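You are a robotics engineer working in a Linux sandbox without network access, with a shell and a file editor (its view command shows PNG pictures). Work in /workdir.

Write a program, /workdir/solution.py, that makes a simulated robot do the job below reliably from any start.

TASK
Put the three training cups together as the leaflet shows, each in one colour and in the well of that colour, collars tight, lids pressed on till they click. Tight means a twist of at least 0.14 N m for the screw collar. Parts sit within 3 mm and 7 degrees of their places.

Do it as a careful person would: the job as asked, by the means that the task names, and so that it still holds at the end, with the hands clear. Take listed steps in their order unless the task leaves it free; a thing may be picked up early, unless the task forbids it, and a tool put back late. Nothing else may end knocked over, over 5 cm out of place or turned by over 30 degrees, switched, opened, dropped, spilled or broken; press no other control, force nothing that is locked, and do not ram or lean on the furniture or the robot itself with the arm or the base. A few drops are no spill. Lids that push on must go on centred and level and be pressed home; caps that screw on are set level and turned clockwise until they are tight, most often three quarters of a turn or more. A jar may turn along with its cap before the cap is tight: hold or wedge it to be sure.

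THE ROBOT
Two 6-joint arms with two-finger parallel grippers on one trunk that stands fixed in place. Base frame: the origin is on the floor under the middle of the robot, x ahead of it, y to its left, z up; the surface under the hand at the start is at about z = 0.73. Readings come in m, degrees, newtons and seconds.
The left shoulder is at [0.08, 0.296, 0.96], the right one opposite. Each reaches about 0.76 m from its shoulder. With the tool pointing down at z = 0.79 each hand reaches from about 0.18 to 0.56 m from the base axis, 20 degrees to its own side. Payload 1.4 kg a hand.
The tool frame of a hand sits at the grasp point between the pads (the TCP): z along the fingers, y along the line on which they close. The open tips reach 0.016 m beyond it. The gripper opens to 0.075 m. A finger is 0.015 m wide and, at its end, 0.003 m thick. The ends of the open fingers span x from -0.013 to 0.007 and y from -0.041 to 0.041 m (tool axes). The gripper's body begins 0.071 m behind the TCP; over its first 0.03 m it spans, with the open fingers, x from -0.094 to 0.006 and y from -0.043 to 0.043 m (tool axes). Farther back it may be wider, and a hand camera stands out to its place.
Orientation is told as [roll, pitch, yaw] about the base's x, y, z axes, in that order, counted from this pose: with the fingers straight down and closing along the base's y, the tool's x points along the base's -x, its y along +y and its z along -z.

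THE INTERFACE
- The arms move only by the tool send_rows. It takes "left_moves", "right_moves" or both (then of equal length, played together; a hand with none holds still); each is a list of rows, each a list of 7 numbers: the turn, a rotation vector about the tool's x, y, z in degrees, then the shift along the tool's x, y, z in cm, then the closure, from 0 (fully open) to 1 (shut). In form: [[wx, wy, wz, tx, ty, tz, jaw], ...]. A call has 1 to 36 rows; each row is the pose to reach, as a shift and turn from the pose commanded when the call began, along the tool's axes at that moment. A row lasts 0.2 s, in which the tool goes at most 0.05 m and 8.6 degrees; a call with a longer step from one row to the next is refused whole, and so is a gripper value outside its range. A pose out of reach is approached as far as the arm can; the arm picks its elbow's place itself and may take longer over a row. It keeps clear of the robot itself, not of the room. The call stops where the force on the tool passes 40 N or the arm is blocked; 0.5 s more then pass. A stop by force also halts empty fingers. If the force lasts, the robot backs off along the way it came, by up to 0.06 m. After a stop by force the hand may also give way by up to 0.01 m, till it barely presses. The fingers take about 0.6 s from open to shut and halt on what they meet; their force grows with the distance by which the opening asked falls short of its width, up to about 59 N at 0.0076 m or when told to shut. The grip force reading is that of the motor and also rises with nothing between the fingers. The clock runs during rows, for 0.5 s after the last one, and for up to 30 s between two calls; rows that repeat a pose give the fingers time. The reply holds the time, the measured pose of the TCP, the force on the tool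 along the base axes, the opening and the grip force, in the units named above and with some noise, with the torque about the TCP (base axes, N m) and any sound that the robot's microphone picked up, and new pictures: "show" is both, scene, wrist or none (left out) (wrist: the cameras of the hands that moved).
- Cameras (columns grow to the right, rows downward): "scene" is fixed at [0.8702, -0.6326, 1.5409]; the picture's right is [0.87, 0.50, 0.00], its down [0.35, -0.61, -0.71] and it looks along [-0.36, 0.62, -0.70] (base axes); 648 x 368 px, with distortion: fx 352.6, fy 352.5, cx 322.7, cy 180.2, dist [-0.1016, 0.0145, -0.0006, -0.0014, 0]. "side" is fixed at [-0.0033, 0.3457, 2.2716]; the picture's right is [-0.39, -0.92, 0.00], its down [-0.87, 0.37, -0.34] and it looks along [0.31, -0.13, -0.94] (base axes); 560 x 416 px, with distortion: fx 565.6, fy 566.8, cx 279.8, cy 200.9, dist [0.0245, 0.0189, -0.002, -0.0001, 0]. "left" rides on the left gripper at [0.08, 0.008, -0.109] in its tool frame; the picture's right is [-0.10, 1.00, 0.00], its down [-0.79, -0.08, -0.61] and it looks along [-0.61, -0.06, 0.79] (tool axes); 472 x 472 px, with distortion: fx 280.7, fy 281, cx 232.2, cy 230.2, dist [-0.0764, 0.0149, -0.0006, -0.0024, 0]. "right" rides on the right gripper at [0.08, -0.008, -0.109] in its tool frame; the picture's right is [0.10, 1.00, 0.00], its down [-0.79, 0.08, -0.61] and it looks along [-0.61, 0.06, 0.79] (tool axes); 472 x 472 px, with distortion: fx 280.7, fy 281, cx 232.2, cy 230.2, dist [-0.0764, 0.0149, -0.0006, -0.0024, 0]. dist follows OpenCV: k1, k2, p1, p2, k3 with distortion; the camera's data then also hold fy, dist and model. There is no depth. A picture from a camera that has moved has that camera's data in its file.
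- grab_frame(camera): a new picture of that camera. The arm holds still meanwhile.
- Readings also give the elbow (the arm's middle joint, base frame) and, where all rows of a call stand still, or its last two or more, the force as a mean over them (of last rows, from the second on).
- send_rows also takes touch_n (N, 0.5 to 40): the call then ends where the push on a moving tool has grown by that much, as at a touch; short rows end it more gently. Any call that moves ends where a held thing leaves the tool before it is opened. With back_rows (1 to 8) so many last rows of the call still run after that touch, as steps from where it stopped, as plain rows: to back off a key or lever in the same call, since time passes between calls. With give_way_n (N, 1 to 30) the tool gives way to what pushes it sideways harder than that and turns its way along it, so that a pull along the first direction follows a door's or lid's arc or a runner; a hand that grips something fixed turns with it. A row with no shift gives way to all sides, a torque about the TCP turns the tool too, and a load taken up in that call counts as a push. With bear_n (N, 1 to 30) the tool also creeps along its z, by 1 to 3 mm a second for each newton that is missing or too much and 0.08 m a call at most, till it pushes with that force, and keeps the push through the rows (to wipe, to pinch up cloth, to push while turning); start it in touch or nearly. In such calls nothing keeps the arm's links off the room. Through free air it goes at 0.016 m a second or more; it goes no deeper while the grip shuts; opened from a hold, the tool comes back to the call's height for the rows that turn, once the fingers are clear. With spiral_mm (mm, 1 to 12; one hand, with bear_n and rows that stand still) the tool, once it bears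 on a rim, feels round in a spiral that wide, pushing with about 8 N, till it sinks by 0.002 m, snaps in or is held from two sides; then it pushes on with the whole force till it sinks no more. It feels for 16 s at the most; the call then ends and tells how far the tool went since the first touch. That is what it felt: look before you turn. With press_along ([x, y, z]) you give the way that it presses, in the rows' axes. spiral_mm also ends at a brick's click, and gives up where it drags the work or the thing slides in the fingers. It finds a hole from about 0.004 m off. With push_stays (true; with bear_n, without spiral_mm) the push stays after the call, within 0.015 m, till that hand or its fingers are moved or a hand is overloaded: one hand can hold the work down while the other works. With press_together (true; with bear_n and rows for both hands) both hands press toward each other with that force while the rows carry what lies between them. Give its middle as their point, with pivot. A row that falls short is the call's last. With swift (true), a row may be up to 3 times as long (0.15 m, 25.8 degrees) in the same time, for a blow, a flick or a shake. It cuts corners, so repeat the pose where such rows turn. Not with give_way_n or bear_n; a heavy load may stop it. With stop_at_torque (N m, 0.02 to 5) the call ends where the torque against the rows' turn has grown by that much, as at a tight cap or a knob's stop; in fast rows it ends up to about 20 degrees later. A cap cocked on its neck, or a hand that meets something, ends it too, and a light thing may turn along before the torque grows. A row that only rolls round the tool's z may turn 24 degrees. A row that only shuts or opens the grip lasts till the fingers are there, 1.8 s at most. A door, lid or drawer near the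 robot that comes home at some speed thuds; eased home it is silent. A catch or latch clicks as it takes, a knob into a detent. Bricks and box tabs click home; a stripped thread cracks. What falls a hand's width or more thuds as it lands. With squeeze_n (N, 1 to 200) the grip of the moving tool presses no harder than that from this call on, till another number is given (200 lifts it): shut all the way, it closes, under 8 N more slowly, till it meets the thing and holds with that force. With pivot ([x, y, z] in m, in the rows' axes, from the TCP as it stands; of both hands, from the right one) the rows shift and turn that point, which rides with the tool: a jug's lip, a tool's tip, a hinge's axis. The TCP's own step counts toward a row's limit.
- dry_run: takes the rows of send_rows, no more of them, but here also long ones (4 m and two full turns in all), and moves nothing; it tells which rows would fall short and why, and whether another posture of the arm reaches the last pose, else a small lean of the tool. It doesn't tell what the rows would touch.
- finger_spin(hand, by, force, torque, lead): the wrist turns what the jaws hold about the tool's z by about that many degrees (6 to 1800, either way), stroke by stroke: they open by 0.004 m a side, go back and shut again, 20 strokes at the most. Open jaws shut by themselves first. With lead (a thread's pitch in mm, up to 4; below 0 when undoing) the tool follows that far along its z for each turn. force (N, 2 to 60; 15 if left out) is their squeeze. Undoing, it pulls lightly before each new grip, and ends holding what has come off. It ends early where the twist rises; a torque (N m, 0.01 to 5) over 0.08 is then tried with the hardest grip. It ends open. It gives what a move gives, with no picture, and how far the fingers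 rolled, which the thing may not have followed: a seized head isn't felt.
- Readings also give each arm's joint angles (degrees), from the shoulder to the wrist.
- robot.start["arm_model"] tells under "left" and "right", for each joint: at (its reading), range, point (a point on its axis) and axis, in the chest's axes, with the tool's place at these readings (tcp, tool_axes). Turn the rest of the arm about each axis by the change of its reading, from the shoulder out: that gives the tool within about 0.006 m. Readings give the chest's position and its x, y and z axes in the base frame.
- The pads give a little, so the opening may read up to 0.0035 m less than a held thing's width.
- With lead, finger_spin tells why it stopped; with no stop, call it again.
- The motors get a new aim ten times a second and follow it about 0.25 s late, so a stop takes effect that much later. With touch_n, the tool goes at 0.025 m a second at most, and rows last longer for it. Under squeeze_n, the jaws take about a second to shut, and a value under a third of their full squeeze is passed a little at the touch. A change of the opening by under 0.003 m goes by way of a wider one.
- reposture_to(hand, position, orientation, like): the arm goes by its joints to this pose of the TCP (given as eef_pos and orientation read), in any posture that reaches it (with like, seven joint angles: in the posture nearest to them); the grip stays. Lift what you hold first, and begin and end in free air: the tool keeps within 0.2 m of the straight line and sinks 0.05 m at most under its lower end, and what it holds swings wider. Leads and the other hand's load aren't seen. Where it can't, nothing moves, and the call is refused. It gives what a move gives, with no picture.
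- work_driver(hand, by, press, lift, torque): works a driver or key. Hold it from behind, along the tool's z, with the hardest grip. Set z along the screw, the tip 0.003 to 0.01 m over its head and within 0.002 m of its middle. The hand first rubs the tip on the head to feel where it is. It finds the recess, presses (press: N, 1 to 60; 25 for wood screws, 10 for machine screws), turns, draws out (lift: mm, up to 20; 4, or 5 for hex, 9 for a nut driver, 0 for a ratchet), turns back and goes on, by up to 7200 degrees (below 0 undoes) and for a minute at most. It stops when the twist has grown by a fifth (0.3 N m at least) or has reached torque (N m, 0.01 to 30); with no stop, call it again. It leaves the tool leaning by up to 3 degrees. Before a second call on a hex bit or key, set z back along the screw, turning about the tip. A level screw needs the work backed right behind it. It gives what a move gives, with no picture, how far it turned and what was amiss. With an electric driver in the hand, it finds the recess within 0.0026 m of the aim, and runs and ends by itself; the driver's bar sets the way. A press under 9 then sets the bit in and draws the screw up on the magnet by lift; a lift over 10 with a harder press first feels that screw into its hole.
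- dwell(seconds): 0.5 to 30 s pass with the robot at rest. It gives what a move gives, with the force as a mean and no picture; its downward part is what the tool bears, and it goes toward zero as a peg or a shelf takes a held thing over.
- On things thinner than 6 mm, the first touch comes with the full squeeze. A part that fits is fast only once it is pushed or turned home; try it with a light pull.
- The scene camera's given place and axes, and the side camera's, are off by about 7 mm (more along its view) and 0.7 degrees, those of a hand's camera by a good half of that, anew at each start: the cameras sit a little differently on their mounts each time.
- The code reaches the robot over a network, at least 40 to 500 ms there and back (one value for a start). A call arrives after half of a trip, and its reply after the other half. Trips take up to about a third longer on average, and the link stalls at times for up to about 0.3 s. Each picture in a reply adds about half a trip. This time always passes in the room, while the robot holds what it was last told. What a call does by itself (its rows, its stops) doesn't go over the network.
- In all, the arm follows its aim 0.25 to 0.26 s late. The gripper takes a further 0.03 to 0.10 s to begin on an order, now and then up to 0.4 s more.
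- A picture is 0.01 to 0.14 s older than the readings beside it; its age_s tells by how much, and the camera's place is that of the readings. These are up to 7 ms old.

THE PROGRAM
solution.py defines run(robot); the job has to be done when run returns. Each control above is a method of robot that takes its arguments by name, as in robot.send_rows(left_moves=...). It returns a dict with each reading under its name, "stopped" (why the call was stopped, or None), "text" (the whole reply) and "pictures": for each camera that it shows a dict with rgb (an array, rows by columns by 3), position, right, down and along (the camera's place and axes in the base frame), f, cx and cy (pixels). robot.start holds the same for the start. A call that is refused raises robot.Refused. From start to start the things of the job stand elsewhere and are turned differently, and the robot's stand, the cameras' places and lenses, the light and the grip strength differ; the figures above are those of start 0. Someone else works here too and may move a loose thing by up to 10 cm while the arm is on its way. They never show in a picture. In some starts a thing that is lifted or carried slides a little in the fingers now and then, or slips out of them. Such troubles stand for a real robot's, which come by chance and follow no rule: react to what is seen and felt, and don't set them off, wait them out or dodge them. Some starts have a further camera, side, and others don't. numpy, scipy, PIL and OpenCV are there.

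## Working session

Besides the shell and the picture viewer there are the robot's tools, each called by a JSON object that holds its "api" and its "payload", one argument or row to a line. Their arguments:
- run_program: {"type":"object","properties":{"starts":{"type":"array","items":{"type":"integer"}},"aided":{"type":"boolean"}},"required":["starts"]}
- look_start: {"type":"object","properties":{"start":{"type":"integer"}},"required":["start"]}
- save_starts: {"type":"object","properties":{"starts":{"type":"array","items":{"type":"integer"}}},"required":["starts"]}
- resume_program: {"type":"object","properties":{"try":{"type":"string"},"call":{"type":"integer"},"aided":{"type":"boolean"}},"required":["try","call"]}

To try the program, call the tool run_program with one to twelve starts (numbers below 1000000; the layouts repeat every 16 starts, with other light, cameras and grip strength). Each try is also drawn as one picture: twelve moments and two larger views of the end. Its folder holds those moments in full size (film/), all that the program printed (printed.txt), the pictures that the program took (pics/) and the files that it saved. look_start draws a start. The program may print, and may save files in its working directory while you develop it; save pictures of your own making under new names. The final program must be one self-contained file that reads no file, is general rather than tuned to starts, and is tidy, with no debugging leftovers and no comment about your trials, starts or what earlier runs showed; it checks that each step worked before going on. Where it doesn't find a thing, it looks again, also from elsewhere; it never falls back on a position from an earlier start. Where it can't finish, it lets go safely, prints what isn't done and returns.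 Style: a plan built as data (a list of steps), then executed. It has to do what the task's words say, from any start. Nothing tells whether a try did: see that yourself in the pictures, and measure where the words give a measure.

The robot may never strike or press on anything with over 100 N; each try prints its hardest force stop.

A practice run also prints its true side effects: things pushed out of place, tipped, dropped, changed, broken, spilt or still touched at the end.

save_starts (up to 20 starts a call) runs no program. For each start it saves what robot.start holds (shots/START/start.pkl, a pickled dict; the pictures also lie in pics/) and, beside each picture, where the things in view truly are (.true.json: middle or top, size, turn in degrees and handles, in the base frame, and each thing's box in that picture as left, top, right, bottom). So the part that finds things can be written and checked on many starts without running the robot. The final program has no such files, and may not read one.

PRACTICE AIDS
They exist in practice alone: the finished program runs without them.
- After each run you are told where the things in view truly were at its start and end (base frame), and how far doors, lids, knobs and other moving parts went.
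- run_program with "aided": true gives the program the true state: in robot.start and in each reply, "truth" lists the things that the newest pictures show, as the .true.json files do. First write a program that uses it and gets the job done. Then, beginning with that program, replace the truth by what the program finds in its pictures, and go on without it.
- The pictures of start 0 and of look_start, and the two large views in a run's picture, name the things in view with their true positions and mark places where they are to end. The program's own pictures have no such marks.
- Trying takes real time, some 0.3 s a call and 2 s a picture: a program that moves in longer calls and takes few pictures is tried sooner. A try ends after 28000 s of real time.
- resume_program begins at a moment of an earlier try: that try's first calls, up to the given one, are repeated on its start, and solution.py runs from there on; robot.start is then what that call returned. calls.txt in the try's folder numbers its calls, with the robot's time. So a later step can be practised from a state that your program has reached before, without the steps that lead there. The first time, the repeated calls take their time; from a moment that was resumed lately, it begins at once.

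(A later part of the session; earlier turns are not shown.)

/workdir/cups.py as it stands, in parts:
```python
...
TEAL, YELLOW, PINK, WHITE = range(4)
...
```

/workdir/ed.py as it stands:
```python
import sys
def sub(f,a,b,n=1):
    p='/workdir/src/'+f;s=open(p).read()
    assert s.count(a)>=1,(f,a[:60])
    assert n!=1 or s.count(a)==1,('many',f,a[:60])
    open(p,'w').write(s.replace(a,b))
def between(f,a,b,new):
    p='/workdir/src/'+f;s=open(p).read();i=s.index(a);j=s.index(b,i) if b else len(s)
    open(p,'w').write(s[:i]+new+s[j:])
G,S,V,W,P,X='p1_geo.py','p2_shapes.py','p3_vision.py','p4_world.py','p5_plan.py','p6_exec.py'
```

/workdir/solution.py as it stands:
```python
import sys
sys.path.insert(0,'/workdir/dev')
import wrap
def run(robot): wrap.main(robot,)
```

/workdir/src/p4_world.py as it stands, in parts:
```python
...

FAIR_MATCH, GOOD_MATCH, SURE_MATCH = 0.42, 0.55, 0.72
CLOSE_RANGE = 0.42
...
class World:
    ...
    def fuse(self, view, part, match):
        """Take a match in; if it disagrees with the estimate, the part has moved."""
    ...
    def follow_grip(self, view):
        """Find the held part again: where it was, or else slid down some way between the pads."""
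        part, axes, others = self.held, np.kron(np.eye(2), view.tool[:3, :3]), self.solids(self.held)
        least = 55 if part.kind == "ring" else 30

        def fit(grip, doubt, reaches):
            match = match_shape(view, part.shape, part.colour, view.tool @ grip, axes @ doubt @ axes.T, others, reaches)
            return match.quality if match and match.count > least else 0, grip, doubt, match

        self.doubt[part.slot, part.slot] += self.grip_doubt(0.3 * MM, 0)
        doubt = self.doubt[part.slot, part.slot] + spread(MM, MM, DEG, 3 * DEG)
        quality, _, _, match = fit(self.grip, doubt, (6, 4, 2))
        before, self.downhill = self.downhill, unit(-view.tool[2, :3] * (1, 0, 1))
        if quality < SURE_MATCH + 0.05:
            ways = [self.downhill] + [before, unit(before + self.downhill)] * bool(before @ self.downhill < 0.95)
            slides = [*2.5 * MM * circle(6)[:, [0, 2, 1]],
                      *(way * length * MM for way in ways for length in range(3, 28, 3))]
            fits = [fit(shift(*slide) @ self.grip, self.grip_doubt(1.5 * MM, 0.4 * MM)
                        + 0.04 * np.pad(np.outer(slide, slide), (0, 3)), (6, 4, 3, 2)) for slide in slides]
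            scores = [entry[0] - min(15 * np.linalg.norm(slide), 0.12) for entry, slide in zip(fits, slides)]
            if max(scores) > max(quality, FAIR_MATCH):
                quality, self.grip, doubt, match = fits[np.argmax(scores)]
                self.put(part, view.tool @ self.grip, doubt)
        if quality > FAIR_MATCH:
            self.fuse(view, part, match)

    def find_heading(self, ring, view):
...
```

```bash
cd /workdir; export OMP_NUM_THREADS=1; cat > e3.py <<'EOF'
from ed import *
sub(W,"FAIR_MATCH, GOOD_MATCH, SURE_MATCH = 0.42, 0.55, 0.72","FAINT_MATCH, FAIR_MATCH, GOOD_MATCH, SURE_MATCH = 0.33, 0.42, 0.55, 0.72")
sub(W,'''        if quality > FAIR_MATCH:
            self.fuse(view, part, match)
''','''        if quality > (FAINT_MATCH if part.colour == WHITE else FAIR_MATCH):
            self.fuse(view, part, match)
''')
EOF
python3 e3.py; sh build.sh; cat src/p5_plan.py; cat build.sh sol.sh
```

```text
# ---------------------------------------------------------------- planning

FULL_OPENING = 75 * MM
MAX_STRETCH, FULL_STRETCH, MAX_LEAN = 0.509, 0.513, 78 * DEG
BASE_FRONT, BASE_TOP = 0.175, 0.89
STANDOFF, LIFT, LET_GO, ROUTE_ROOM = 0.05, 0.02, 0.012, 0.027
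DRAG_PRESS, LIGHT_PRESS, FIRM_PRESS = 2, 11, 28

# Ways to put a part down between two grasps: tilt, number of directions, cost.
RESTS = {
    "cup": ((0, 1, 4), (90, 8, 5)),
    "ring": ((65, 12, 4), (0, 7, 4.5)),
    "spout": ((0, 1, 4), (20, 6, 5.5), (40, 12, 12), (115, 6, 12)),
    "collar": ((0, 1, 4), (20, 6, 5.5), (90, 8, 12)),
    "lid": ((0, 1, 4), (20, 6, 5.5), (90, 8, 12)),
}

# Where a part may be pinched: a point on a cylinder's axis, that axis, the directions round it,
# the cylinder's width, how far beyond the TCP the pads meet it, the spare opening, a cost,
# and the least angle between the fingers and the axis.
Pinch = namedtuple("Pinch", "centre axis headings width pad spare cost least_pitch", defaults=[0])
PINCHES = {
    "cup": [Pinch((0, 0, 64), UP, [0], 52, 4, 23, 0)],
    "ring": [Pinch((0, 0, 2), UP, range(0, 180, 15), 56, 6, 19, 0),
             Pinch((0, 50.3, -21.5), UP, range(0, 360, 15), 8, 8, 16, 1.5),
             Pinch((0, 47.6, -35.5), (0, 0.25, 0.97), range(0, 360, 15), 8, 8, 16, 1.5),
             Pinch((25, 0, 2), (0, 1, 0), [0, 180], 4, 6, 20, 1.5)],
    "spout": [Pinch((0, 0, 33), UP, [0], 15.5, 9, 26, 0), Pinch((0, 0, 19.5), UP, [0], 25, 11, 18, 6),
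              Pinch((0, 0, 7), UP, [0], 41.5, 8, 20, 8, 105)],
    "collar": [Pinch((0, 0, 13), UP, [0], 52.5, 9, 22, 0), Pinch((0, 0, 15.5), UP, [0], 52.5, 9, 14, 0.6)],
    "lid": [Pinch((0, 0, 16), UP, [0], 50, 9, 25, 0), Pinch((0, 0, 21), UP, [0], 50, 9, 16, 0.5)],
}
# Where a fingertip hooks a part to drag it: how far beyond its axis, and how far up it.
HOOK_PLACES = {"cup": (0, 88), "ring": (0, 2), "spout": (12, 29), "collar": (2, 16), "lid": (30, 25)}
Grasp = namedtuple("Grasp", "pose swivel width opening cost blind")
Transfer = namedtuple("Transfer", "side grasp rest cost")


def finger_points(opening, spacing, margin=0.0):
    """Points on the inner and outer faces of both fingers, in the tool's frame."""
    rows, z = [], 16 * MM + margin
    while z > -0.055:
        back = np.interp(z, FINGER[[6, 5, 4], 2], FINGER[[6, 5, 4], 0]) - margin
        thickness = np.interp(z, FINGER[:3, 2], FINGER[:3, 1])
        step = spacing * (1 if z > -0.01 else 2.5)
        for x in np.linspace(back, 6 * MM + margin, int((6 * MM - back) / step) + 2):
            rows += [(x, sign * (opening / 2 + y), z) for sign in (1, -1) for y in (0, thickness)]
        z -= step
    return np.array(rows)


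@functools.cache
def hand_points(opening):
    """Points on the fingers, the gripper's body, its camera and the wrist."""
    finger_root = box_points((-0.097, opening / 2, -0.08), (0.006, opening / 2 + 0.024, -0.06), 0.025)
    return np.concatenate([finger_points(opening, 6 * MM), finger_root, finger_root * (1, -1, 1),
                           box_points((-0.094, -0.045, -0.101), (0.006, 0.045, -0.066), 0.025),
                           box_points((0.069, -0.02, -0.12), (0.091, 0.02, -0.098), 0.02),
                           along(np.array([0.01, 0, -0.11]), np.array([0.07, 0, -0.11]), 0.015),
                           *(0.035 * circle(8) + (-0.044, 0, z) for z in (-0.13, -0.17, -0.2))])


def pinch_pose(seat, heading, pitch, pad):
    return seat @ frame(hand_axes(heading, pitch)) @ shift(1.5 * MM, 0, -pad)


def at_pads(turns):
    """The turns of the tool, taken about the point where the pads meet a part."""
    return shift(z=8 * MM) @ turns @ shift(z=-8 * MM)


@functools.cache
def symmetries(kind):
    """Turns that leave a part as it was."""
    return np.array([spin(angle * DEG) for angle in range(0, 360, 180 if kind == "ring" else 15)])


@functools.cache
def grasps(kind):
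    """All ways to hold a kind of part, as one Grasp of arrays."""
    rows = []
    for pinch in PINCHES[kind]:
        seat = frame(turn((-math.atan2(pinch.axis[1], pinch.axis[2]), 0, 0)), np.array(pinch.centre) * MM)
        width, opening = pinch.width * MM, (pinch.width + pinch.spare) * MM
        nearly_shut = width + (4 if kind == "ring" else 9) * MM
        fingers = np.concatenate([finger_points(gap, 3 * MM, MM) for gap in (nearly_shut, opening)])
        for pitch in range(-175, 181, 5):
            for heading in pinch.headings:
                pose = pinch_pose(seat, heading * DEG, pitch * DEG, pinch.pad * MM)
                inside_out = pose[0, 2] > -0.2 if pinch.centre[0] else abs(pitch) > 135
                if (kind == "ring" and inside_out or abs(pitch) < pinch.least_pitch
                        or SHAPES[kind].contains(*carry(pose, fingers).T).any()):
                    continue
                hidden_by_fingers = width < 0.01 and abs(inverse(pose)[1, 3]) < 0.03
                rows.append((pose, pinch.axis @ pose[:3, :3], width, opening,
                             pinch.cost + min(((pitch - 20) / 40) ** 2, 2), hidden_by_fingers))
    return Grasp(*map(np.array, zip(*rows)))


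def wrist_is_clear(poses, q):
    """Whether the wrist's motors keep off the things on the table and off the robot's own base."""
    x, _, z = np.moveaxis(poses[..., :3, 3] - poses[..., :3, :3] @ POINTING_DOWN @ WRIST_TO_TCP, -1, 0)
    pitch = q[..., 1:4].sum(-1) - math.pi
    ahead = x + WRIST_LINK * np.sin(pitch) * np.cos(q[..., 0]) - BASE_FRONT
    above = z + WRIST_LINK * np.cos(pitch) - BASE_TOP
    off_base = np.hypot(np.maximum(ahead, 0), np.maximum(above, 0)) > 0.06
    return off_base & (z > 0.86) & (z - 0.08 * np.sin(pitch) > 0.85)


def posture_cost(side, poses):
    """How awkward the tool poses are for the arm; infinite out of its range."""
    q, stretch = joints(side, poses)
    room = np.minimum(q - JOINT_RANGE[:, 0], JOINT_RANGE[:, 1] - q).min(-1)
    lean = np.arccos(np.clip(-poses[..., 2, 2], -1, 1))
    strains = [np.maximum(stretch - 0.47, 0) / 0.035, (q[..., 4] - math.pi / 2) / 1.2, q[..., 5] / 2.2,
               np.maximum(1 - room / (20 * DEG), 0), np.maximum(lean - 50 * DEG, 0) / (15 * DEG)]
    allowed = (stretch < MAX_STRETCH) & (room > 6 * DEG) & (lean < MAX_LEAN) & wrist_is_clear(poses, q)
    return np.where(allowed, np.square(strains).sum(0), np.inf)


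class Planner:
    """Collision checks and choices of grasps, places and routes for the world as it stands."""
    FAR = 0.03

    def __init__(self, world, *ignored, foreseen=()):
        self.world = world
        solids = [(part.kind, part.pose) for part in world.loose() if part not in ignored]
        solids += [("peg", pose) for pose in world.pegs()] + list(foreseen)
        clouds = [carry(pose, SHAPES[kind].cloud) for kind, pose in solids]
        self.tree = cKDTree(np.concatenate([np.zeros((1, 3)), *clouds]), balanced_tree=False, compact_nodes=False)
        self.boxes = [((-2, -2, 0), (2, 2, TABLE_Z)), ((-0.3, -0.47, 0), (BASE_FRONT, 0.47, BASE_TOP))]
        if world.board is not None:
            x, y = world.board[:2, 3]
            self.boxes += [((*BOARD_LOW + (x, y), 0), (*BOARD_HIGH + (x, y), BOARD_Z)),
                           ((x + 0.285, y - 0.25, 0), (2, y + 0.7, 0.81)),
                           ((0, y + 0.475, 0), (x + 0.11, 2, 0.80))]

    def gaps(self, points):
        """Distance of each point from the furniture, and from the parts."""
        fixed = np.full(points.shape[:-1], self.FAR)
        for low, high in self.boxes:
            near = points[..., 2] < high[2] + self.FAR
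            outside = np.maximum(np.maximum(low - points[near], points[near] - high), 0)
            fixed[near] = np.minimum(fixed[near], np.linalg.norm(outside, axis=-1))
        return fixed, np.minimum(self.tree.query(points, distance_upper_bound=self.FAR)[0], self.FAR)

    def clearance(self, poses, points):
        return np.minimum(*self.gaps(carry(poses, points))).min(-1)

    def posture(self, side, poses):
        return posture_cost(side, self.world.nominal(side, poses))

    def hold_cost(self, side, poses, opening, rise):
        """Cost of having the hand at each pose, coming along its fingers and leaving `rise` upward."""
        backed, lifted = poses @ shift(z=-STANDOFF), shift(z=rise) @ poses
        cost = self.posture(side, poses) + 0.2 * (self.posture(side, backed) + self.posture(side, lifted))
        points = hand_points(round(opening, 3))
        tips = np.where(points[:, 2] > 0, 6 * MM, 0)
        for stops, stride in ((poses, 23), (poses, 1), (poses @ shift(z=-STANDOFF / 2), 3), (backed, 3)):
            live = np.isfinite(cost)
            fixed, loose = self.gaps(carry(stops[live], points[::stride]))
            room = np.minimum(fixed + tips[::stride], loose + tips[::stride] / 2).min(-1)
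            blocked = (np.minimum(fixed, loose).min(-1) < 1.5 * MM) | (room < 5 * MM)
            cost[live] += np.where(blocked, np.inf, (stride == 1) * 4 * np.maximum(1 - room / 0.016, 0) ** 2)
        return cost

    def grasp_costs(self, kind, pose, rise, wanted=True, letting_go=False):
        """Costs of the wanted grasps of a part at the pose, by arm, grasp and symmetry."""
        options = grasps(kind)
        openings = options.width + LET_GO if letting_go else options.opening
        costs = np.full((len(SIDES), len(openings), len(symmetries(kind))), np.inf)
        for opening in np.unique(openings):
            some = (openings == opening) & wanted
            poses = pose @ symmetries(kind) @ options.pose[some, None]
            for table, side in zip(costs, SIDES):
                table[some] = self.hold_cost(side, poses, opening, rise) + options.cost[some, None] / 2
        return costs

    def free_spots(self, kind):
        """Level places with room for a part, the handiest first."""
        spots, radius = [], min(SHAPES[kind].radius, 0.06)
        for x in np.arange(0.27, 0.6, 0.02):
            for y in np.arange(-0.45, 0.46, 0.03):
                ground = self.world.ground(np.array([x, y, 0]), radius + 5 * MM)
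                if ground and self.world.in_work_area(np.array([x, y, 0])):
                    room = min(self.tree.query((x, y, ground + 0.015))[0] - radius, 0.06)
                    if room > 0.02:
                        spots.append((abs(x - 0.36) / 0.15 + abs(y) / 0.5 - room / 0.03, np.array([x, y, ground])))
        chosen = []
        for _, spot in sorted(spots, key=lambda entry: entry[0]):
            if len(chosen) < 4 and all(np.linalg.norm(spot - other) > 0.11 for other in chosen):
                chosen.append(spot)
        return chosen

    def rests(self, part, spot, ways=None, extra=0):
        """(pose, cost) of the ways to put a part down at a spot; a way that it was put before costs more."""
        return [(resting(part.kind, tilt * DEG, 2 * math.pi * i / count, spot[2], *spot[:2]),
                 cost + extra + 5 * part.rest_tilts.count(tilt))
                for tilt, count, cost in ways or RESTS[part.kind] for i in range(count)]

    def can_take(self, kind, pose):
        return np.isfinite(self.grasp_costs(kind, pose, LIFT).min())

    def transfer(self, part, goals, rise, direct=True):
        """The first move of the cheapest way to one of the (pose, cost) goals, by way of rests if need be."""
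        kind = part.kind
        taking = self.grasp_costs(kind, part.pose, LIFT)
        start = taking.min(2)
        usable = np.isfinite(start).any(0)
        if not usable.any():
            return None

        def tables(wanted):
            return [(pose, cost, self.grasp_costs(kind, pose, rise, wanted, True).min(2) + 7 * grasps(kind).blind)
                    for pose, cost in goals]

        def totals(places):
            costs = np.array([start + table + cost for _, cost, table in places])
            costs[:len(goals)] += 0 if direct else np.inf
            return costs

        places = tables(usable)
        if not direct or totals(places).min() > 6:
            ends, rests = tables(True), []
            useful = usable | np.isfinite([table for _, _, table in ends]).any((0, 1))
            spots = self.free_spots(kind)
            for wanted, spot in [(useful, spot) for spot in spots] + [(True, spot) for spot in spots[:2]]:
                rests += [(pose, cost, self.grasp_costs(kind, pose, LIFT, wanted).min(2))
                          for pose, cost in self.rests(part, spot)]
                for _ in range(3):
                    onward = np.min([table + cost for _, cost, table in places[len(ends):] + ends], 0)
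                    places = ends + [(pose, cost + (table + onward).min(), table) for pose, cost, table in rests]
                if totals(places).min() < (13 if wanted is useful else np.inf):
                    break
        costs = totals(places)
        if not np.isfinite(costs.min()):
            return None
        place, arm, key = np.unravel_index(costs.argmin(), costs.shape)
        grasp = Grasp(*(column[key] for column in grasps(kind)))
        grasp = grasp._replace(pose=symmetries(kind)[taking[arm, key].argmin()] @ grasp.pose)
        return Transfer(list(SIDES)[arm], grasp, places[place][0] if place >= len(goals) else None, costs.min())

    def slanted(self, part, count=50000):
        """For a part in a tight or far place: a pinch that is askew on it, to which it turns as the fingers close."""
        options, turns, chance = grasps(part.kind), symmetries(part.kind), np.random.default_rng(0)
        for slant in (12, 12, 25, 25, *[35] * 8):
            keys = chance.integers(len(options.cost), size=count)
            round_axis, across, askew = chance.uniform(-DEG, DEG, (3, count, 1))
            swivels, twists = options.swivel[keys], np.tile(np.eye(4), (count, 1, 1))
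            twists[:, :3, :3] = Rotation.from_rotvec(8 * round_axis * swivels + 3 * across * (0, 1, 0)
                                                     + slant * askew * cross(swivels, (0, 1, 0))).as_matrix()
            poses = turns[chance.integers(len(turns), size=count)] @ options.pose[keys] @ at_pads(twists)
            costs = np.zeros((len(SIDES), count))
            for opening in np.unique(options.opening):
                some = options.opening[keys] == opening
                costs[:, some] = [self.hold_cost(side, part.pose @ poses[some], opening, LIFT) for side in SIDES]
            costs += slant * np.abs(askew.T) / (15 * DEG)
            for i in np.argsort(costs.min(0))[:np.isfinite(costs).any(0).sum()]:
                grasp = Grasp(*(column[keys[i]] for column in options))
                grasp = grasp._replace(pose=poses[i], swivel=swivels[i] @ twists[i, :3, :3])
                if not part.shape.contains(*carry(poses[i], finger_points(grasp.opening, 3 * MM, MM)).T).any():
                    return Transfer(list(SIDES)[costs[:, i].argmin()], grasp, None, costs[:, i].min())
        return None

    def dragging(self, part):
        """For a part too far off to be pinched: an arm, its shut fingers' pose on the part, and the way to drag it."""
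        side = min(SIDES, key=lambda side: np.linalg.norm(part.middle - shoulder(side)))
        bearing = math.atan2(*(part.middle - shoulder(side))[1::-1])
        beyond, height = np.array(HOOK_PLACES[part.kind]) * MM
        body = carry(part.pose, part.shape.cloud)
        body, options = body[body[:, 2] > body[:, 2].min() + 5 * MM], []
        for swing in np.arange(-45, 46, 15) * DEG:
            outward = spin(bearing + swing)[:3, 0]
            tip = part.pose[:3, 3] + height * part.pose[:3, 2] + beyond * outward
            poses = np.array([frame(hand_axes(bearing + swing / 2, pitch * DEG), tip) @ spin(roll * DEG)
                              for pitch in range(30, 76, 5) for roll in (-90, 0, 90)]) @ shift(z=-0.016)
            ways = np.array([shift(*-length * outward) for length in np.arange(5, 56, 5) * MM])
            free = np.cumprod(self.clearance(ways, body) > 2 * MM).sum()
            if free > 2:
                way = ways[free - 1]
                costs = sum(self.hold_cost(side, ends, 0, 0.03) for ends in (poses, shift(z=-0.01) @ way @ poses))
                options.append((costs.min() - free * math.cos(swing), poses[costs.argmin()], way[:3, 3]))
        cost, *best = min(options, key=lambda option: option[0], default=[np.inf])
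        if not np.isfinite(cost):
            raise Trouble(f"there is no way to take the {part} from where it lies")
        return side, *best

    def placing(self, places, opening, rise):
        """Of the (pose, cost) places for the held part, the handiest one as it now sits in the fingers."""
        world = self.world
        poses = np.array([pose @ symmetries(world.held.kind) for pose, _ in places])
        costs = self.hold_cost(world.hold.side, poses @ inverse(world.grip), opening, rise)
        costs += np.array([cost for _, cost in places])[:, None]
        return poses[np.unravel_index(costs.argmin(), costs.shape)] if np.isfinite(costs.min()) else None

    def stroke(self, seat, length):
        """Arm, pitch, first and last heading of the best clockwise stroke of at most `length` round an upright part."""
        headings, options = np.arange(150, -151, -10) * DEG, []
        for side in SIDES:
            for pitch in np.arange(5, 46, 5) * DEG:
                poses = np.array([pinch_pose(seat, heading, pitch, 9 * MM) for heading in headings])
                costs = self.hold_cost(side, poses, FULL_OPENING, 0)
                costs += 0.5 * self.posture(side, np.array([pressing(side, pose, FIRM_PRESS) for pose in poses]))
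                for steps in range(min(length, 50) // 10, length // 10 + 1):
                    worst = np.lib.stride_tricks.sliding_window_view(costs, steps + 1).max(1)
                    first = worst.argmin()
                    options.append((worst[first] - 0.3 * steps + ((pitch - 15 * DEG) / (20 * DEG)) ** 2,
                                    side, pitch, headings[first], headings[first + steps]))
        cost, *best = min(options)
        if not np.isfinite(cost):
            raise Trouble("neither hand can work on this cup")
        return best

    def vantage(self, side, point, distance, swing):
        """A tool pose that shows the point in the clear part of the hand's picture, or None."""
        bearing = math.atan2(*(point - shoulder(side))[1::-1]) + swing
        for away in distance + np.arange(0, 0.1, 0.03):
            for pitch in np.arange(10, 56, 5) * DEG:
                pose = frame(hand_axes(bearing, pitch), point) @ shift(0.31 * away - 0.08, 0, 0.109 - 0.95 * away)
                if self.posture(side, pose) < 1.5 and self.clearance(pose, hand_points(FULL_OPENING)) > 0.025:
                    return pose
        return None

    def route(self, side, start, goal, points):
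        """Closely spaced commands from one to another, as low as keeps the tool's `points` clear."""
        def clearance(commands):
            return self.clearance(np.array([self.world.true_pose(side, pose) for pose in commands]), points)

        ends, best = np.minimum(clearance([start, goal]) - 2 * MM, ROUTE_ROOM), None
        for level in [0, *np.arange(max(start[2, 3], goal[2, 3]) + 0.01, 1.1, 0.025)]:
            up, down = raised(side, start, level), raised(side, goal, level)
            path = np.array([start, *straight(start, up), *joint_path(side, up, down), *straight(down, goal)])
            path[1:-1] = [within_reach(side, pose) for pose in path[1:-1]]
            need = np.min([end + 0.15 * np.linalg.norm(path[:, :3, 3] - pose[:3, 3], axis=1)
                           for end, pose in zip(ends, (start, goal))], 0)
            spare = (clearance(path) - np.minimum(need, ROUTE_ROOM)).min()
            if best is None or spare > best[0] + MM:
                best = spare, path
            if spare >= 0:
                break
        return best[1]


def straight(start, goal):
    step = offset(goal, start)
    count = math.ceil(max(np.linalg.norm(step[:3]) / 0.012, np.linalg.norm(step[3:]) / (3 * DEG), 1))
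    return [nudge(start, step * (i + 1) / count) for i in range(count)]


def joint_path(side, start, goal):
    first, last = joints(side, start)[0], joints(side, goal)[0]
    count = math.ceil(max(np.linalg.norm(last - first) / (2.5 * DEG), 1))
    return [chain(side, first + (last - first) * (i + 1) / count)[0] for i in range(count)]


def pressing(side, pose, force):
    """The command that makes the soft joints press down with the force while the tool stays at the pose."""
    return chain(side, joints(side, pose)[0] - force * jacobian(side, pose)[0][2] / JOINT_STIFFNESS)[0]


def within_reach(side, pose):
    """The pose drawn in toward the shoulder and turned as far as the arm's length and joints ask."""
    inward = unit((shoulder(side) - pose[:3, 3]) * (1, 1, 0))
    for _ in range(200):
        q, stretch = joints(side, pose)
        if stretch < FULL_STRETCH:
            break
        pose = shift(*MM * inward) @ pose
    allowed = np.clip(q, JOINT_RANGE[:, 0] + 3 * DEG, JOINT_RANGE[:, 1] - 3 * DEG)
    return pose if (allowed == q).all() else chain(side, allowed)[0]


def raised(side, pose, level):
    return within_reach(side, shift(z=max(level - pose[2, 3], 0)) @ pose)
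cd /workdir; cat src/p*.py > cups.py
# usage: sol.sh "args of main"
cd /workdir; sh build.sh; cat > solution.py <<EOF
import sys
sys.path.insert(0,'/workdir/dev')
import wrap
def run(robot): wrap.main(robot,$1)
EOF
python3 -c "import cups"
```

```bash
cd /workdir; cat src/p1_geo.py src/p2_shapes.py
```

```text
"""Put three training cups together in their holder with a two-armed robot.

The hand cameras find the parts by fitting their outlines to picture edges. One
Kalman filter holds the parts' poses and the arms' reading errors. The job is a
list of steps; each is planned from the newest estimate, done, and checked.
"""
import contextlib
import functools
import math
from collections import Counter, namedtuple
from dataclasses import dataclass, field

import cv2
import numpy as np
from scipy import fft
from scipy.spatial import cKDTree
from scipy.spatial.transform import Rotation

MM = 1e-3
DEG = math.pi / 180
UP = np.array([0.0, 0.0, 1.0])

TABLE_Z = 0.730
BOARD_Z = 0.741
TEAL, YELLOW, PINK, WHITE = range(4)
CUP_COLOURS = (TEAL, YELLOW, PINK)
COLOUR_NAMES = ("teal", "yellow", "pink", "white")


class Trouble(Exception):
    """A step did not go as planned."""


# ---------------------------------------------------------------- geometry

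def unit(v):
    return v / (np.linalg.norm(v, axis=-1, keepdims=True) + 1e-12)


def cross(a, b):
    a, b = np.asarray(a, float), np.asarray(b, float)
    return a[..., [1, 2, 0]] * b[..., [2, 0, 1]] - a[..., [2, 0, 1]] * b[..., [1, 2, 0]]


def turn(vector):
    """Rotation matrix of a rotation vector."""
    x, y, z = (float(part) for part in vector)
    angle = math.sqrt(x * x + y * y + z * z) + 1e-12
    a, b, c = math.sin(angle) / angle, 2 * (math.sin(angle / 2) / angle) ** 2, math.cos(angle)
    return np.array([[c + b * x * x, b * x * y - a * z, b * x * z + a * y],
                     [b * x * y + a * z, c + b * y * y, b * y * z - a * x],
                     [b * x * z - a * y, b * y * z + a * x, c + b * z * z]])


def turn_vector(matrix):
    (xx, xy, xz), (yx, yy, yz), (zx, zy, zz) = matrix.tolist()
    axis, cos = np.array([zy - yz, xz - zx, yx - xy]) / 2, (xx + yy + zz - 1) / 2
    if cos < -0.99:
        return Rotation.from_matrix(matrix).as_rotvec()
    sin = math.hypot(*axis) + 1e-12
    return axis * math.atan2(sin, cos) / sin


def frame(axes=None, origin=(0, 0, 0)):
    pose = np.eye(4)
    if axes is not None:
        pose[:3, :3] = axes
    pose[:3, 3] = origin
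    return pose


def shift(x=0.0, y=0.0, z=0.0):
    return frame(origin=(x, y, z))


def spin(angle):
    return frame(turn((0, 0, angle)))


def inverse(pose):
    return frame(pose[:3, :3].T, -pose[:3, :3].T @ pose[:3, 3])


def carry(pose, points):
    """Points moved by one pose or by a stack of poses."""
    return points @ np.swapaxes(pose[..., :3, :3], -1, -2) + pose[..., None, :3, 3]


def nudge(pose, step):
    """The pose shifted by step[:3] and turned about its own origin by step[3:]."""
    return frame(turn(step[3:]) @ pose[:3, :3], pose[:3, 3] + step[:3])


def offset(pose, base):
    """The step that nudges base onto pose."""
    return np.r_[pose[:3, 3] - base[:3, 3], turn_vector(pose[:3, :3] @ base[:3, :3].T)]


def lever(arm):
    """Matrix that turns a step about one point into the step about a point `arm` away."""
    matrix = np.eye(6)
    matrix[:3, 3:] = cross(arm, np.eye(3))
    return matrix


def tilt_of(pose):
    return math.acos(np.clip(pose[2, 2], -1, 1))


def heading_of(pose):
    """Direction of the pose's y axis seen from above, counted from the base's y."""
    return math.atan2(-pose[0, 1], pose[1, 1])


def wrapped(angle, period=2 * math.pi):
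    return (angle + period / 2) % period - period / 2


def spread(across, height, tilt, heading):
    """Covariance of a pose from its standard deviations."""
    return np.diag(np.array([across, across, height, tilt, tilt, heading]) ** 2)


# ---------------------------------------------------------------- arm kinematics

SIDES = {"left": 1, "right": -1}
POINTING_DOWN = np.diag([-1.0, 1.0, -1.0])
JOINT_RANGE = np.array([[-148, 148], [-88, 118], [2, 175], [-88, 88], [2, 178], [-118, 118]]) * DEG
JOINT_STIFFNESS = np.array([80, 80, 80, 10, 5, 5])
UPPER_ARM, FOREARM, WRIST_LINK = 0.264, np.array([0.245, 0.0, 0.06]), 0.074
WRIST_TO_TCP = np.array([-0.044, 0.0, -0.1663])


def shoulder(side):
    return np.array([0.06, 0.3 * SIDES[side], 0.96])


def hand_axes(heading, pitch):
    """Tool axes with the fingers pointing `pitch` out from straight down, toward `heading`."""
    return turn((0, 0, heading)) @ turn((0, -pitch, 0)) @ POINTING_DOWN


def chain(side, q):
    """Tool pose, joint axes and points on them for the joint angles q."""
    sign = SIDES[side]
    links = (((0, 0, -sign), q[0], (0.02, 0, 0)),
             ((0, 1, 0), q[1], (0, 0, UPPER_ARM)),
             ((0, 1, 0), q[2] - math.pi / 2, FOREARM),
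             ((0, 1, 0), q[3] - math.pi / 2, (0, 0, -WRIST_LINK)),
             ((sign, 0, 0), q[4] - math.pi / 2, (0, 0, 0)),
             ((0, 0, sign), q[5], WRIST_TO_TCP))
    rotation, point, axes, points = np.eye(3), shoulder(side), [], []
    for axis, angle, link in links:
        axes.append(rotation @ axis)
        points.append(point)
        rotation = rotation @ turn(np.multiply(axis, angle))
        point = point + rotation @ link
    return frame(rotation @ POINTING_DOWN, point), np.array(axes), np.array(points)


def joints(side, pose):
    """Joint angles for one tool pose or a stack, and the shoulder-to-wrist stretch."""
    sign = SIDES[side]
    axes = pose[..., :3, :3] @ POINTING_DOWN
    wrist = pose[..., :3, 3] - axes @ WRIST_TO_TCP - shoulder(side)
    swing = np.arctan2(wrist[..., 1], wrist[..., 0])
    cos, sin = np.cos(swing)[..., None], np.sin(swing)[..., None]
    ahead = cos * axes[..., 0, :] + sin * axes[..., 1, :]
    aside = cos * axes[..., 1, :] - sin * axes[..., 0, :]
    pitch = np.arctan2(ahead[..., 2], axes[..., 2, 2])
    out = np.hypot(wrist[..., 0], wrist[..., 1]) - 0.02 + WRIST_LINK * np.sin(pitch)
    rise = wrist[..., 2] + WRIST_LINK * np.cos(pitch)
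    stretch, fore = np.hypot(out, rise), np.linalg.norm(FOREARM)
    bend = np.arccos(np.clip((stretch ** 2 - UPPER_ARM ** 2 - fore ** 2) / (2 * UPPER_ARM * fore), -1, 1))
    lift = np.arctan2(out, rise) - np.arctan2(fore * np.sin(bend), UPPER_ARM + fore * np.cos(bend))
    elbow = bend + math.atan2(FOREARM[2], FOREARM[0])
    q = np.stack([-sign * swing, lift, elbow, pitch - lift - elbow + math.pi,
                  math.pi / 2 - sign * np.arcsin(np.clip(aside[..., 2], -1, 1)),
                  sign * np.arctan2(aside[..., 0], aside[..., 1])], -1)
    return q, stretch


def jacobian(side, pose):
    """Step of the tool for each joint's turn (6 x 6), and the joints' points."""
    _, axes, points = chain(side, joints(side, pose)[0])
    return np.r_[cross(axes, pose[:3, 3] - points).T, axes.T], points


def tool_reading(reply, side):
    axes = Rotation.from_euler("xyz", reply[side + "_orientation"], degrees=True).as_matrix()
    return frame(axes @ POINTING_DOWN, reply[side + "_eef_pos"])


# The true tool pose is the reading nudged by error_basis @ errors. The errors are: the
# tool's seat (6), joint zeros (6), sag under gravity (4), the stand (6), and a small
# remainder (6) that is forgotten as the arm moves on.
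ERROR_MEAN = np.r_[np.zeros(6), np.array([0, -0.6, 0.6, 1.5, 0.3, 0]) * DEG,
                   np.array([2.2, -2.4, 6.5, 6.3]) * DEG,
                   np.array([6, 0, -8]) * MM, np.array([0, -0.7, 0]) * DEG, np.zeros(6)]
ERROR_SIZE = np.r_[[3 * MM] * 3, [0.5 * DEG] * 3, np.array([0.5, 1, 1, 2.2, 2, 2.2]) * DEG,
                   np.array([1.5, 3, 3.5, 3.5]) * DEG,
                   [7 * MM] * 3, [0.5 * DEG] * 3, [0.6 * MM] * 3, [0.15 * DEG] * 3]
ERROR_COUNT = len(ERROR_MEAN)


def error_basis(side, pose):
    columns, points = jacobian(side, pose)
    hand = pose[:3, 3] - 0.13 * pose[:3, 2]
    loads = ((1, (0.6 * points[2] + 0.5 * points[3] + 0.5 * hand) / 1.6),
             (2, (points[3] + hand) / 2), (3, hand), (4, hand))
    sag = [columns[:, j] * (cross(centre - points[j], -UP) @ columns[3:, j]) for j, centre in loads]
    return np.c_[np.kron(np.eye(2), pose[:3, :3]), columns, np.array(sag).T,
                 lever(pose[:3, 3] - points[0]), np.eye(6)]


# ---------------------------------------------------------------- shapes

RAY_STEPS = np.linspace(0, 1, 48, dtype=np.float32) ** 1.3


def circle(count):
    angles = (np.arange(count) + 0.5) * 2 * math.pi / count
    return np.c_[np.cos(angles), np.sin(angles), np.zeros(count)]


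def along(a, b, spacing):
    """Evenly spaced points between a and b."""
    count = max(1, round(np.linalg.norm(b - a) / spacing))
    return a + (b - a) * (np.arange(count)[:, None] + 0.5) / count


def box_points(low, high, spacing):
    """Points on the faces of a box."""
    ticks = [np.linspace(a, b, int((b - a) / spacing) + 2) for a, b in zip(low, high)]
    grid = np.stack(np.meshgrid(*ticks), -1).reshape(-1, 3)
    return grid[(np.isclose(grid, low) | np.isclose(grid, high)).any(1)]


class Shape:
    """A solid of revolution about z from its (radius, height) profile, with optional handles."""
    CELL = 0.25 * MM
    TUBE = 4 * MM

    def __init__(self, profile, handle=()):
        self.profile = np.array(profile, float) * MM
        self.handle = np.array(handle, float).reshape(-1, 2) * MM
        ends = np.roll(self.profile, -1, 0)
        normals = unit((ends - self.profile)[:, ::-1] * (1, -1))
        self.section = np.zeros((520, 160), np.uint8)
        corners = np.round((self.profile + (0, 0.01)) / self.CELL * 16).astype(np.int32)
        cv2.fillPoly(self.section, [corners], 1, shift=4)

        out, rims, flanks = circle(56), [], []
        for i, (radius, height) in enumerate(self.profile):
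            before, after = normals[i - 1], normals[i]
            if radius > MM:
                convex = before[0] * after[1] > before[1] * after[0]
                rims.append(np.c_[radius * out + height * UP, before[0] * out + before[1] * UP,
                                  after[0] * out + after[1] * UP, cross(UP, out),
                                  np.tile([convex, before @ after < 0.5], (len(out), 1))])
            if after[0] > 0.2:
                flanks += [[*point, *after, sign] for sign in (1, -1)
                           for point in along(self.profile[i], ends[i], 3 * MM)]
        self.rims, self.flanks = np.concatenate(rims), np.array(flanks)

        tubes = [[0, sign * y, z, 0, sign * (b - a)[0], (b - a)[1]] for sign in (1, -1)
                 for a, b in zip(self.handle, self.handle[1:]) for y, z in along(a, b, 3 * MM)]
        self.tubes = np.array(tubes).reshape(-1, 6)
        sketch = np.full((200, 160), 255, np.uint8)
        cv2.polylines(sketch, [np.round((self.handle + (0, 0.08)) * 2000).astype(np.int32)], False, 0)
        self.tube_distance = cv2.distanceTransform(sketch, cv2.DIST_L2, 5) / 2000

        self.cloud = self.surface(4 * MM)
        self.centre = UP * (self.cloud[:, 2].min() + self.cloud[:, 2].max()) / 2
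        self.radius = np.linalg.norm(self.cloud - self.centre, axis=1).max() + MM

    def surface(self, spacing):
        patches = []
        for a, b in zip(self.profile, np.roll(self.profile, -1, 0)):
            if a[0] + b[0] > MM:
                for radius, height in np.r_[[a], along(a, b, spacing)]:
                    patches.append(radius * circle(int(2 * math.pi * radius / spacing) + 1) + height * UP)
        for a, b in zip(self.handle, self.handle[1:]):
            normal = unit(np.array([0, a[1] - b[1], b[0] - a[0]]))
            hoop = self.TUBE * circle(int(0.026 / spacing)) @ np.array([(1, 0, 0), normal, (0, 0, 0)])
            for y, z in along(a, b + unit(b - a) * 3 * MM, spacing):
                patches += [(hoop + (0, y, z)) * (1, sign, 1) for sign in (1, -1)]
        return np.concatenate(patches)

    def contains(self, x, y, z):
        column = np.minimum(np.sqrt(x * x + y * y) / self.CELL + 0.5, 159).astype(int)
        solid = self.section[np.clip((z + 0.01) / self.CELL + 0.5, 0, 519).astype(int), column] > 0
        if len(self.handle):
            gap = self.tube_distance[np.clip((z + 0.08) * 2000 + 0.5, 0, 199).astype(int),
                                     np.minimum(np.abs(y) * 2000 + 0.5, 159).astype(int)]
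            solid |= gap * gap + x * x < (self.TUBE - 0.4 * MM) ** 2
        return solid

    def outline(self, eye, colour):
        """Edge points that face the eye: places, tangents, normals, silhouette flags, colours."""
        point, before, after, tangent, (convex, sharp) = *np.split(self.rims[:, :12], 4, 1), self.rims[:, 12:].T > 0
        first, second = (((eye - point) * normal).sum(1) > 0 for normal in (before, after))
        grazed = convex & (first != second)
        rims = np.c_[point, tangent, unit(before + after), grazed][grazed | (sharp & first & second)]

        radius, height, out, up, sign = self.flanks.T
        cos = (radius - up * (eye[2] - height) / out) / max(math.hypot(eye[0], eye[1]), 1e-6)
        angle = math.atan2(eye[1], eye[0]) + sign * np.arccos(np.clip(cos, -1, 1))
        x, y = np.cos(angle), np.sin(angle)
        flanks = np.c_[radius * x, radius * y, height, -up * x, -up * y, out,
                       out * x, out * y, up, np.ones(len(x))][np.abs(cos) < 1]

        point, tangent = self.tubes[:, :3], unit(self.tubes[:, 3:])
        normal = unit(cross(tangent, eye - point))
        tubes = [np.c_[point + self.TUBE * n, tangent, n, np.ones(len(n))] for n in (normal, -normal)]
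        rows = np.concatenate([rims, flanks, *tubes])
        return rows[:, :3], rows[:, 3:6], rows[:, 6:9], rows[:, 9] > 0, np.full(len(rows), colour)


class HolderShape:
    """The wooden holder: three wells, each with a coloured floor and a coloured dot."""
    HALF = np.array([42 * MM, 145 * MM])
    TOP, FLOOR, WELL, PITCH = 27 * MM, 7.4 * MM, 27 * MM, 95 * MM
    handle = ()

    def __init__(self):
        rows = []
        for colour in CUP_COLOURS:
            well = self.well(colour)
            for centre, radius, count, tint in ((well * (1, 1, 0) + self.TOP * UP, self.WELL, 48, -1),
                                                (well + 0.1 * MM * UP, 20 * MM, 40, colour),
                                                ((-34.3 * MM, well[1], self.TOP + 0.1 * MM), 4.7 * MM, 16, colour)):
                out = circle(count)
                rows.append(np.c_[centre + radius * out, cross(UP, out), out if tint >= 0 else -out,
                                  np.full(count, tint)])
        for out in np.array([(1, 0, 0), (-1, 0, 0), (0, 1, 0), (0, -1, 0)], float):
            middle = out * np.r_[self.HALF, 0] + self.TOP * UP
            half = cross(UP, out) * np.r_[self.HALF - 15 * MM, 0]
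            rows.append(np.array([[*point, *unit(half), *out, -1]
                                  for point in along(middle - half, middle + half, 6 * MM)]))
        self.rows = np.concatenate(rows)
        self.cloud = box_points(np.r_[-self.HALF, 0], np.r_[self.HALF, self.TOP], 6 * MM)
        self.centre, self.radius = UP * self.TOP / 2, 0.152

    def well(self, colour):
        return np.array([0, self.PITCH * (1 - colour), self.FLOOR])

    def contains(self, x, y, z):
        aside = y - np.clip(np.round(y / self.PITCH), -1, 1) * self.PITCH
        hollow = (x * x + aside * aside < self.WELL ** 2) & (z > self.FLOOR)
        return (np.abs(x) < self.HALF[0]) & (np.abs(y) < self.HALF[1]) & (z > 0) & (z < self.TOP) & ~hollow

    def outline(self, eye, colour):
        rows = self.rows
        return rows[:, :3], rows[:, 3:6], rows[:, 6:9], rows[:, 9] >= 0, rows[:, 9].astype(int)


def blocks(shape, starts, directions, length=1.0):
    """Which of the rays, given in the shape's frame, run into it."""
    middle = ((shape.centre - starts) * directions).sum(1)
    square = shape.radius ** 2 - ((shape.centre - starts) ** 2).sum(1) + middle ** 2
    half = np.sqrt(np.maximum(square, 0))
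    near, far = np.maximum(middle - half, 0.8 * MM), np.minimum(middle + half, length)
    hit = (square > 0) & (far > near)
    if hit.any():
        first = (starts[hit] + near[hit, None] * directions[hit]).T.astype(np.float32)
        run = ((far - near)[hit, None] * directions[hit]).T.astype(np.float32)
        hit[hit] = shape.contains(*(first[..., None] + run[..., None] * RAY_STEPS)).any(1)
    return hit


SHAPES = {
    "cup": Shape([(0, 0), (24, 0), (25.9, 2.5), (25.9, 80.1), (21.1, 80), (21.1, 83), (21.7, 85), (21.7, 95.3),
                  (20.8, 97.8), (18.3, 97.8), (18.3, 3), (0, 3)]),
    "ring": Shape([(22.2, 0), (28, 0), (28, 4.1), (22.2, 4.1)],
                  [(30, 0.2), (45.5, -1.4), (50.4, -17.9), (50.3, -25.2), (43.5, -51)]),
    "spout": Shape([(0, 0), (16.6, 0), (17.6, 1.3), (17.6, 6), (20.8, 6), (21, 8), (12.5, 8), (12.5, 19),
                    (8.1, 25.4), (7.5, 35.3), (6.5, 36.9), (5, 37.9), (0, 38)]),
    "collar": Shape([(22.8, 0), (26.5, 0), (26.5, 17.1), (25.7, 18.2), (21.6, 18.1), (21.5, 23.6), (20.2, 25),
                     (13.8, 24.9), (13.5, 15.6), (22.8, 15.6)]),
    "lid": Shape([(22, 0), (24.9, 0), (24.9, 25.9), (23.9, 29.8), (22.2, 32.4), (19.2, 34.6), (15.9, 35.1),
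                  (0, 35.1), (0, 32), (22, 29)]),
    "peg": Shape([(0, 0), (24.5, 0), (24.5, 58), (21.5, 61), (0, 61)]),
    "floor": Shape([(0, 0), (20, 0), (20, 1), (0, 1)]),
    "holder": HolderShape(),
}
ASSEMBLY = ("cup", "ring", "spout", "collar", "lid")

# Ways a part may lie: tilt, number of directions to try, over which angle, and whether it is usual.
LIES = {
    "cup": ((0, 1, 360, True), (90, 24, 360, False)),
    "ring": ((0, 18, 180, True), (65, 36, 360, True), (180, 18, 180, False)),
    "spout": ((0, 1, 360, True), (22, 6, 360, True), (115, 12, 360, False)),
    "collar": ((0, 1, 360, True), (20, 6, 360, True), (90, 12, 360, False), (180, 1, 360, False)),
    "lid": ((0, 1, 360, True), (20, 6, 360, True), (90, 12, 360, False), (180, 1, 360, False)),
}


def resting(kind, tilt, heading, level, x=0.0, y=0.0):
    """Pose of a part that touches the given level, its middle over (x, y)."""
    shape, axes = SHAPES[kind], turn((0, 0, heading)) @ turn((0, tilt, 0))
    middle = axes @ shape.centre
    return frame(axes, (x - middle[0], y - middle[1], level - (shape.cloud @ axes[2]).min()))
```

```bash
cd /workdir; sh build.sh; cp cups.py cups_031.py; cp cups.py solution.py; python3 -c "import solution"; awk 'length>120' solution.py | wc -l; python3 -m pyflakes solution.py 2>&1 | head; grep -n "open(\|truth\|pickle\|print(" solution.py
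```

```text
0
python3.13: No module named pyflakes
1705:    def open(self, opening):
1720:        self.open(opening)
1806:            arm.open(FULL_OPENING)
1981:        arm.open(arm.width + LET_GO + 2 * MM)
2171:        arm.open(FULL_OPENING)
2265:                    arm.open(max(arm.opening, arm.width + LET_GO))
2277:                print(f"{step.text}: {trouble}")
2320:        print("Not done:", step.text)
```

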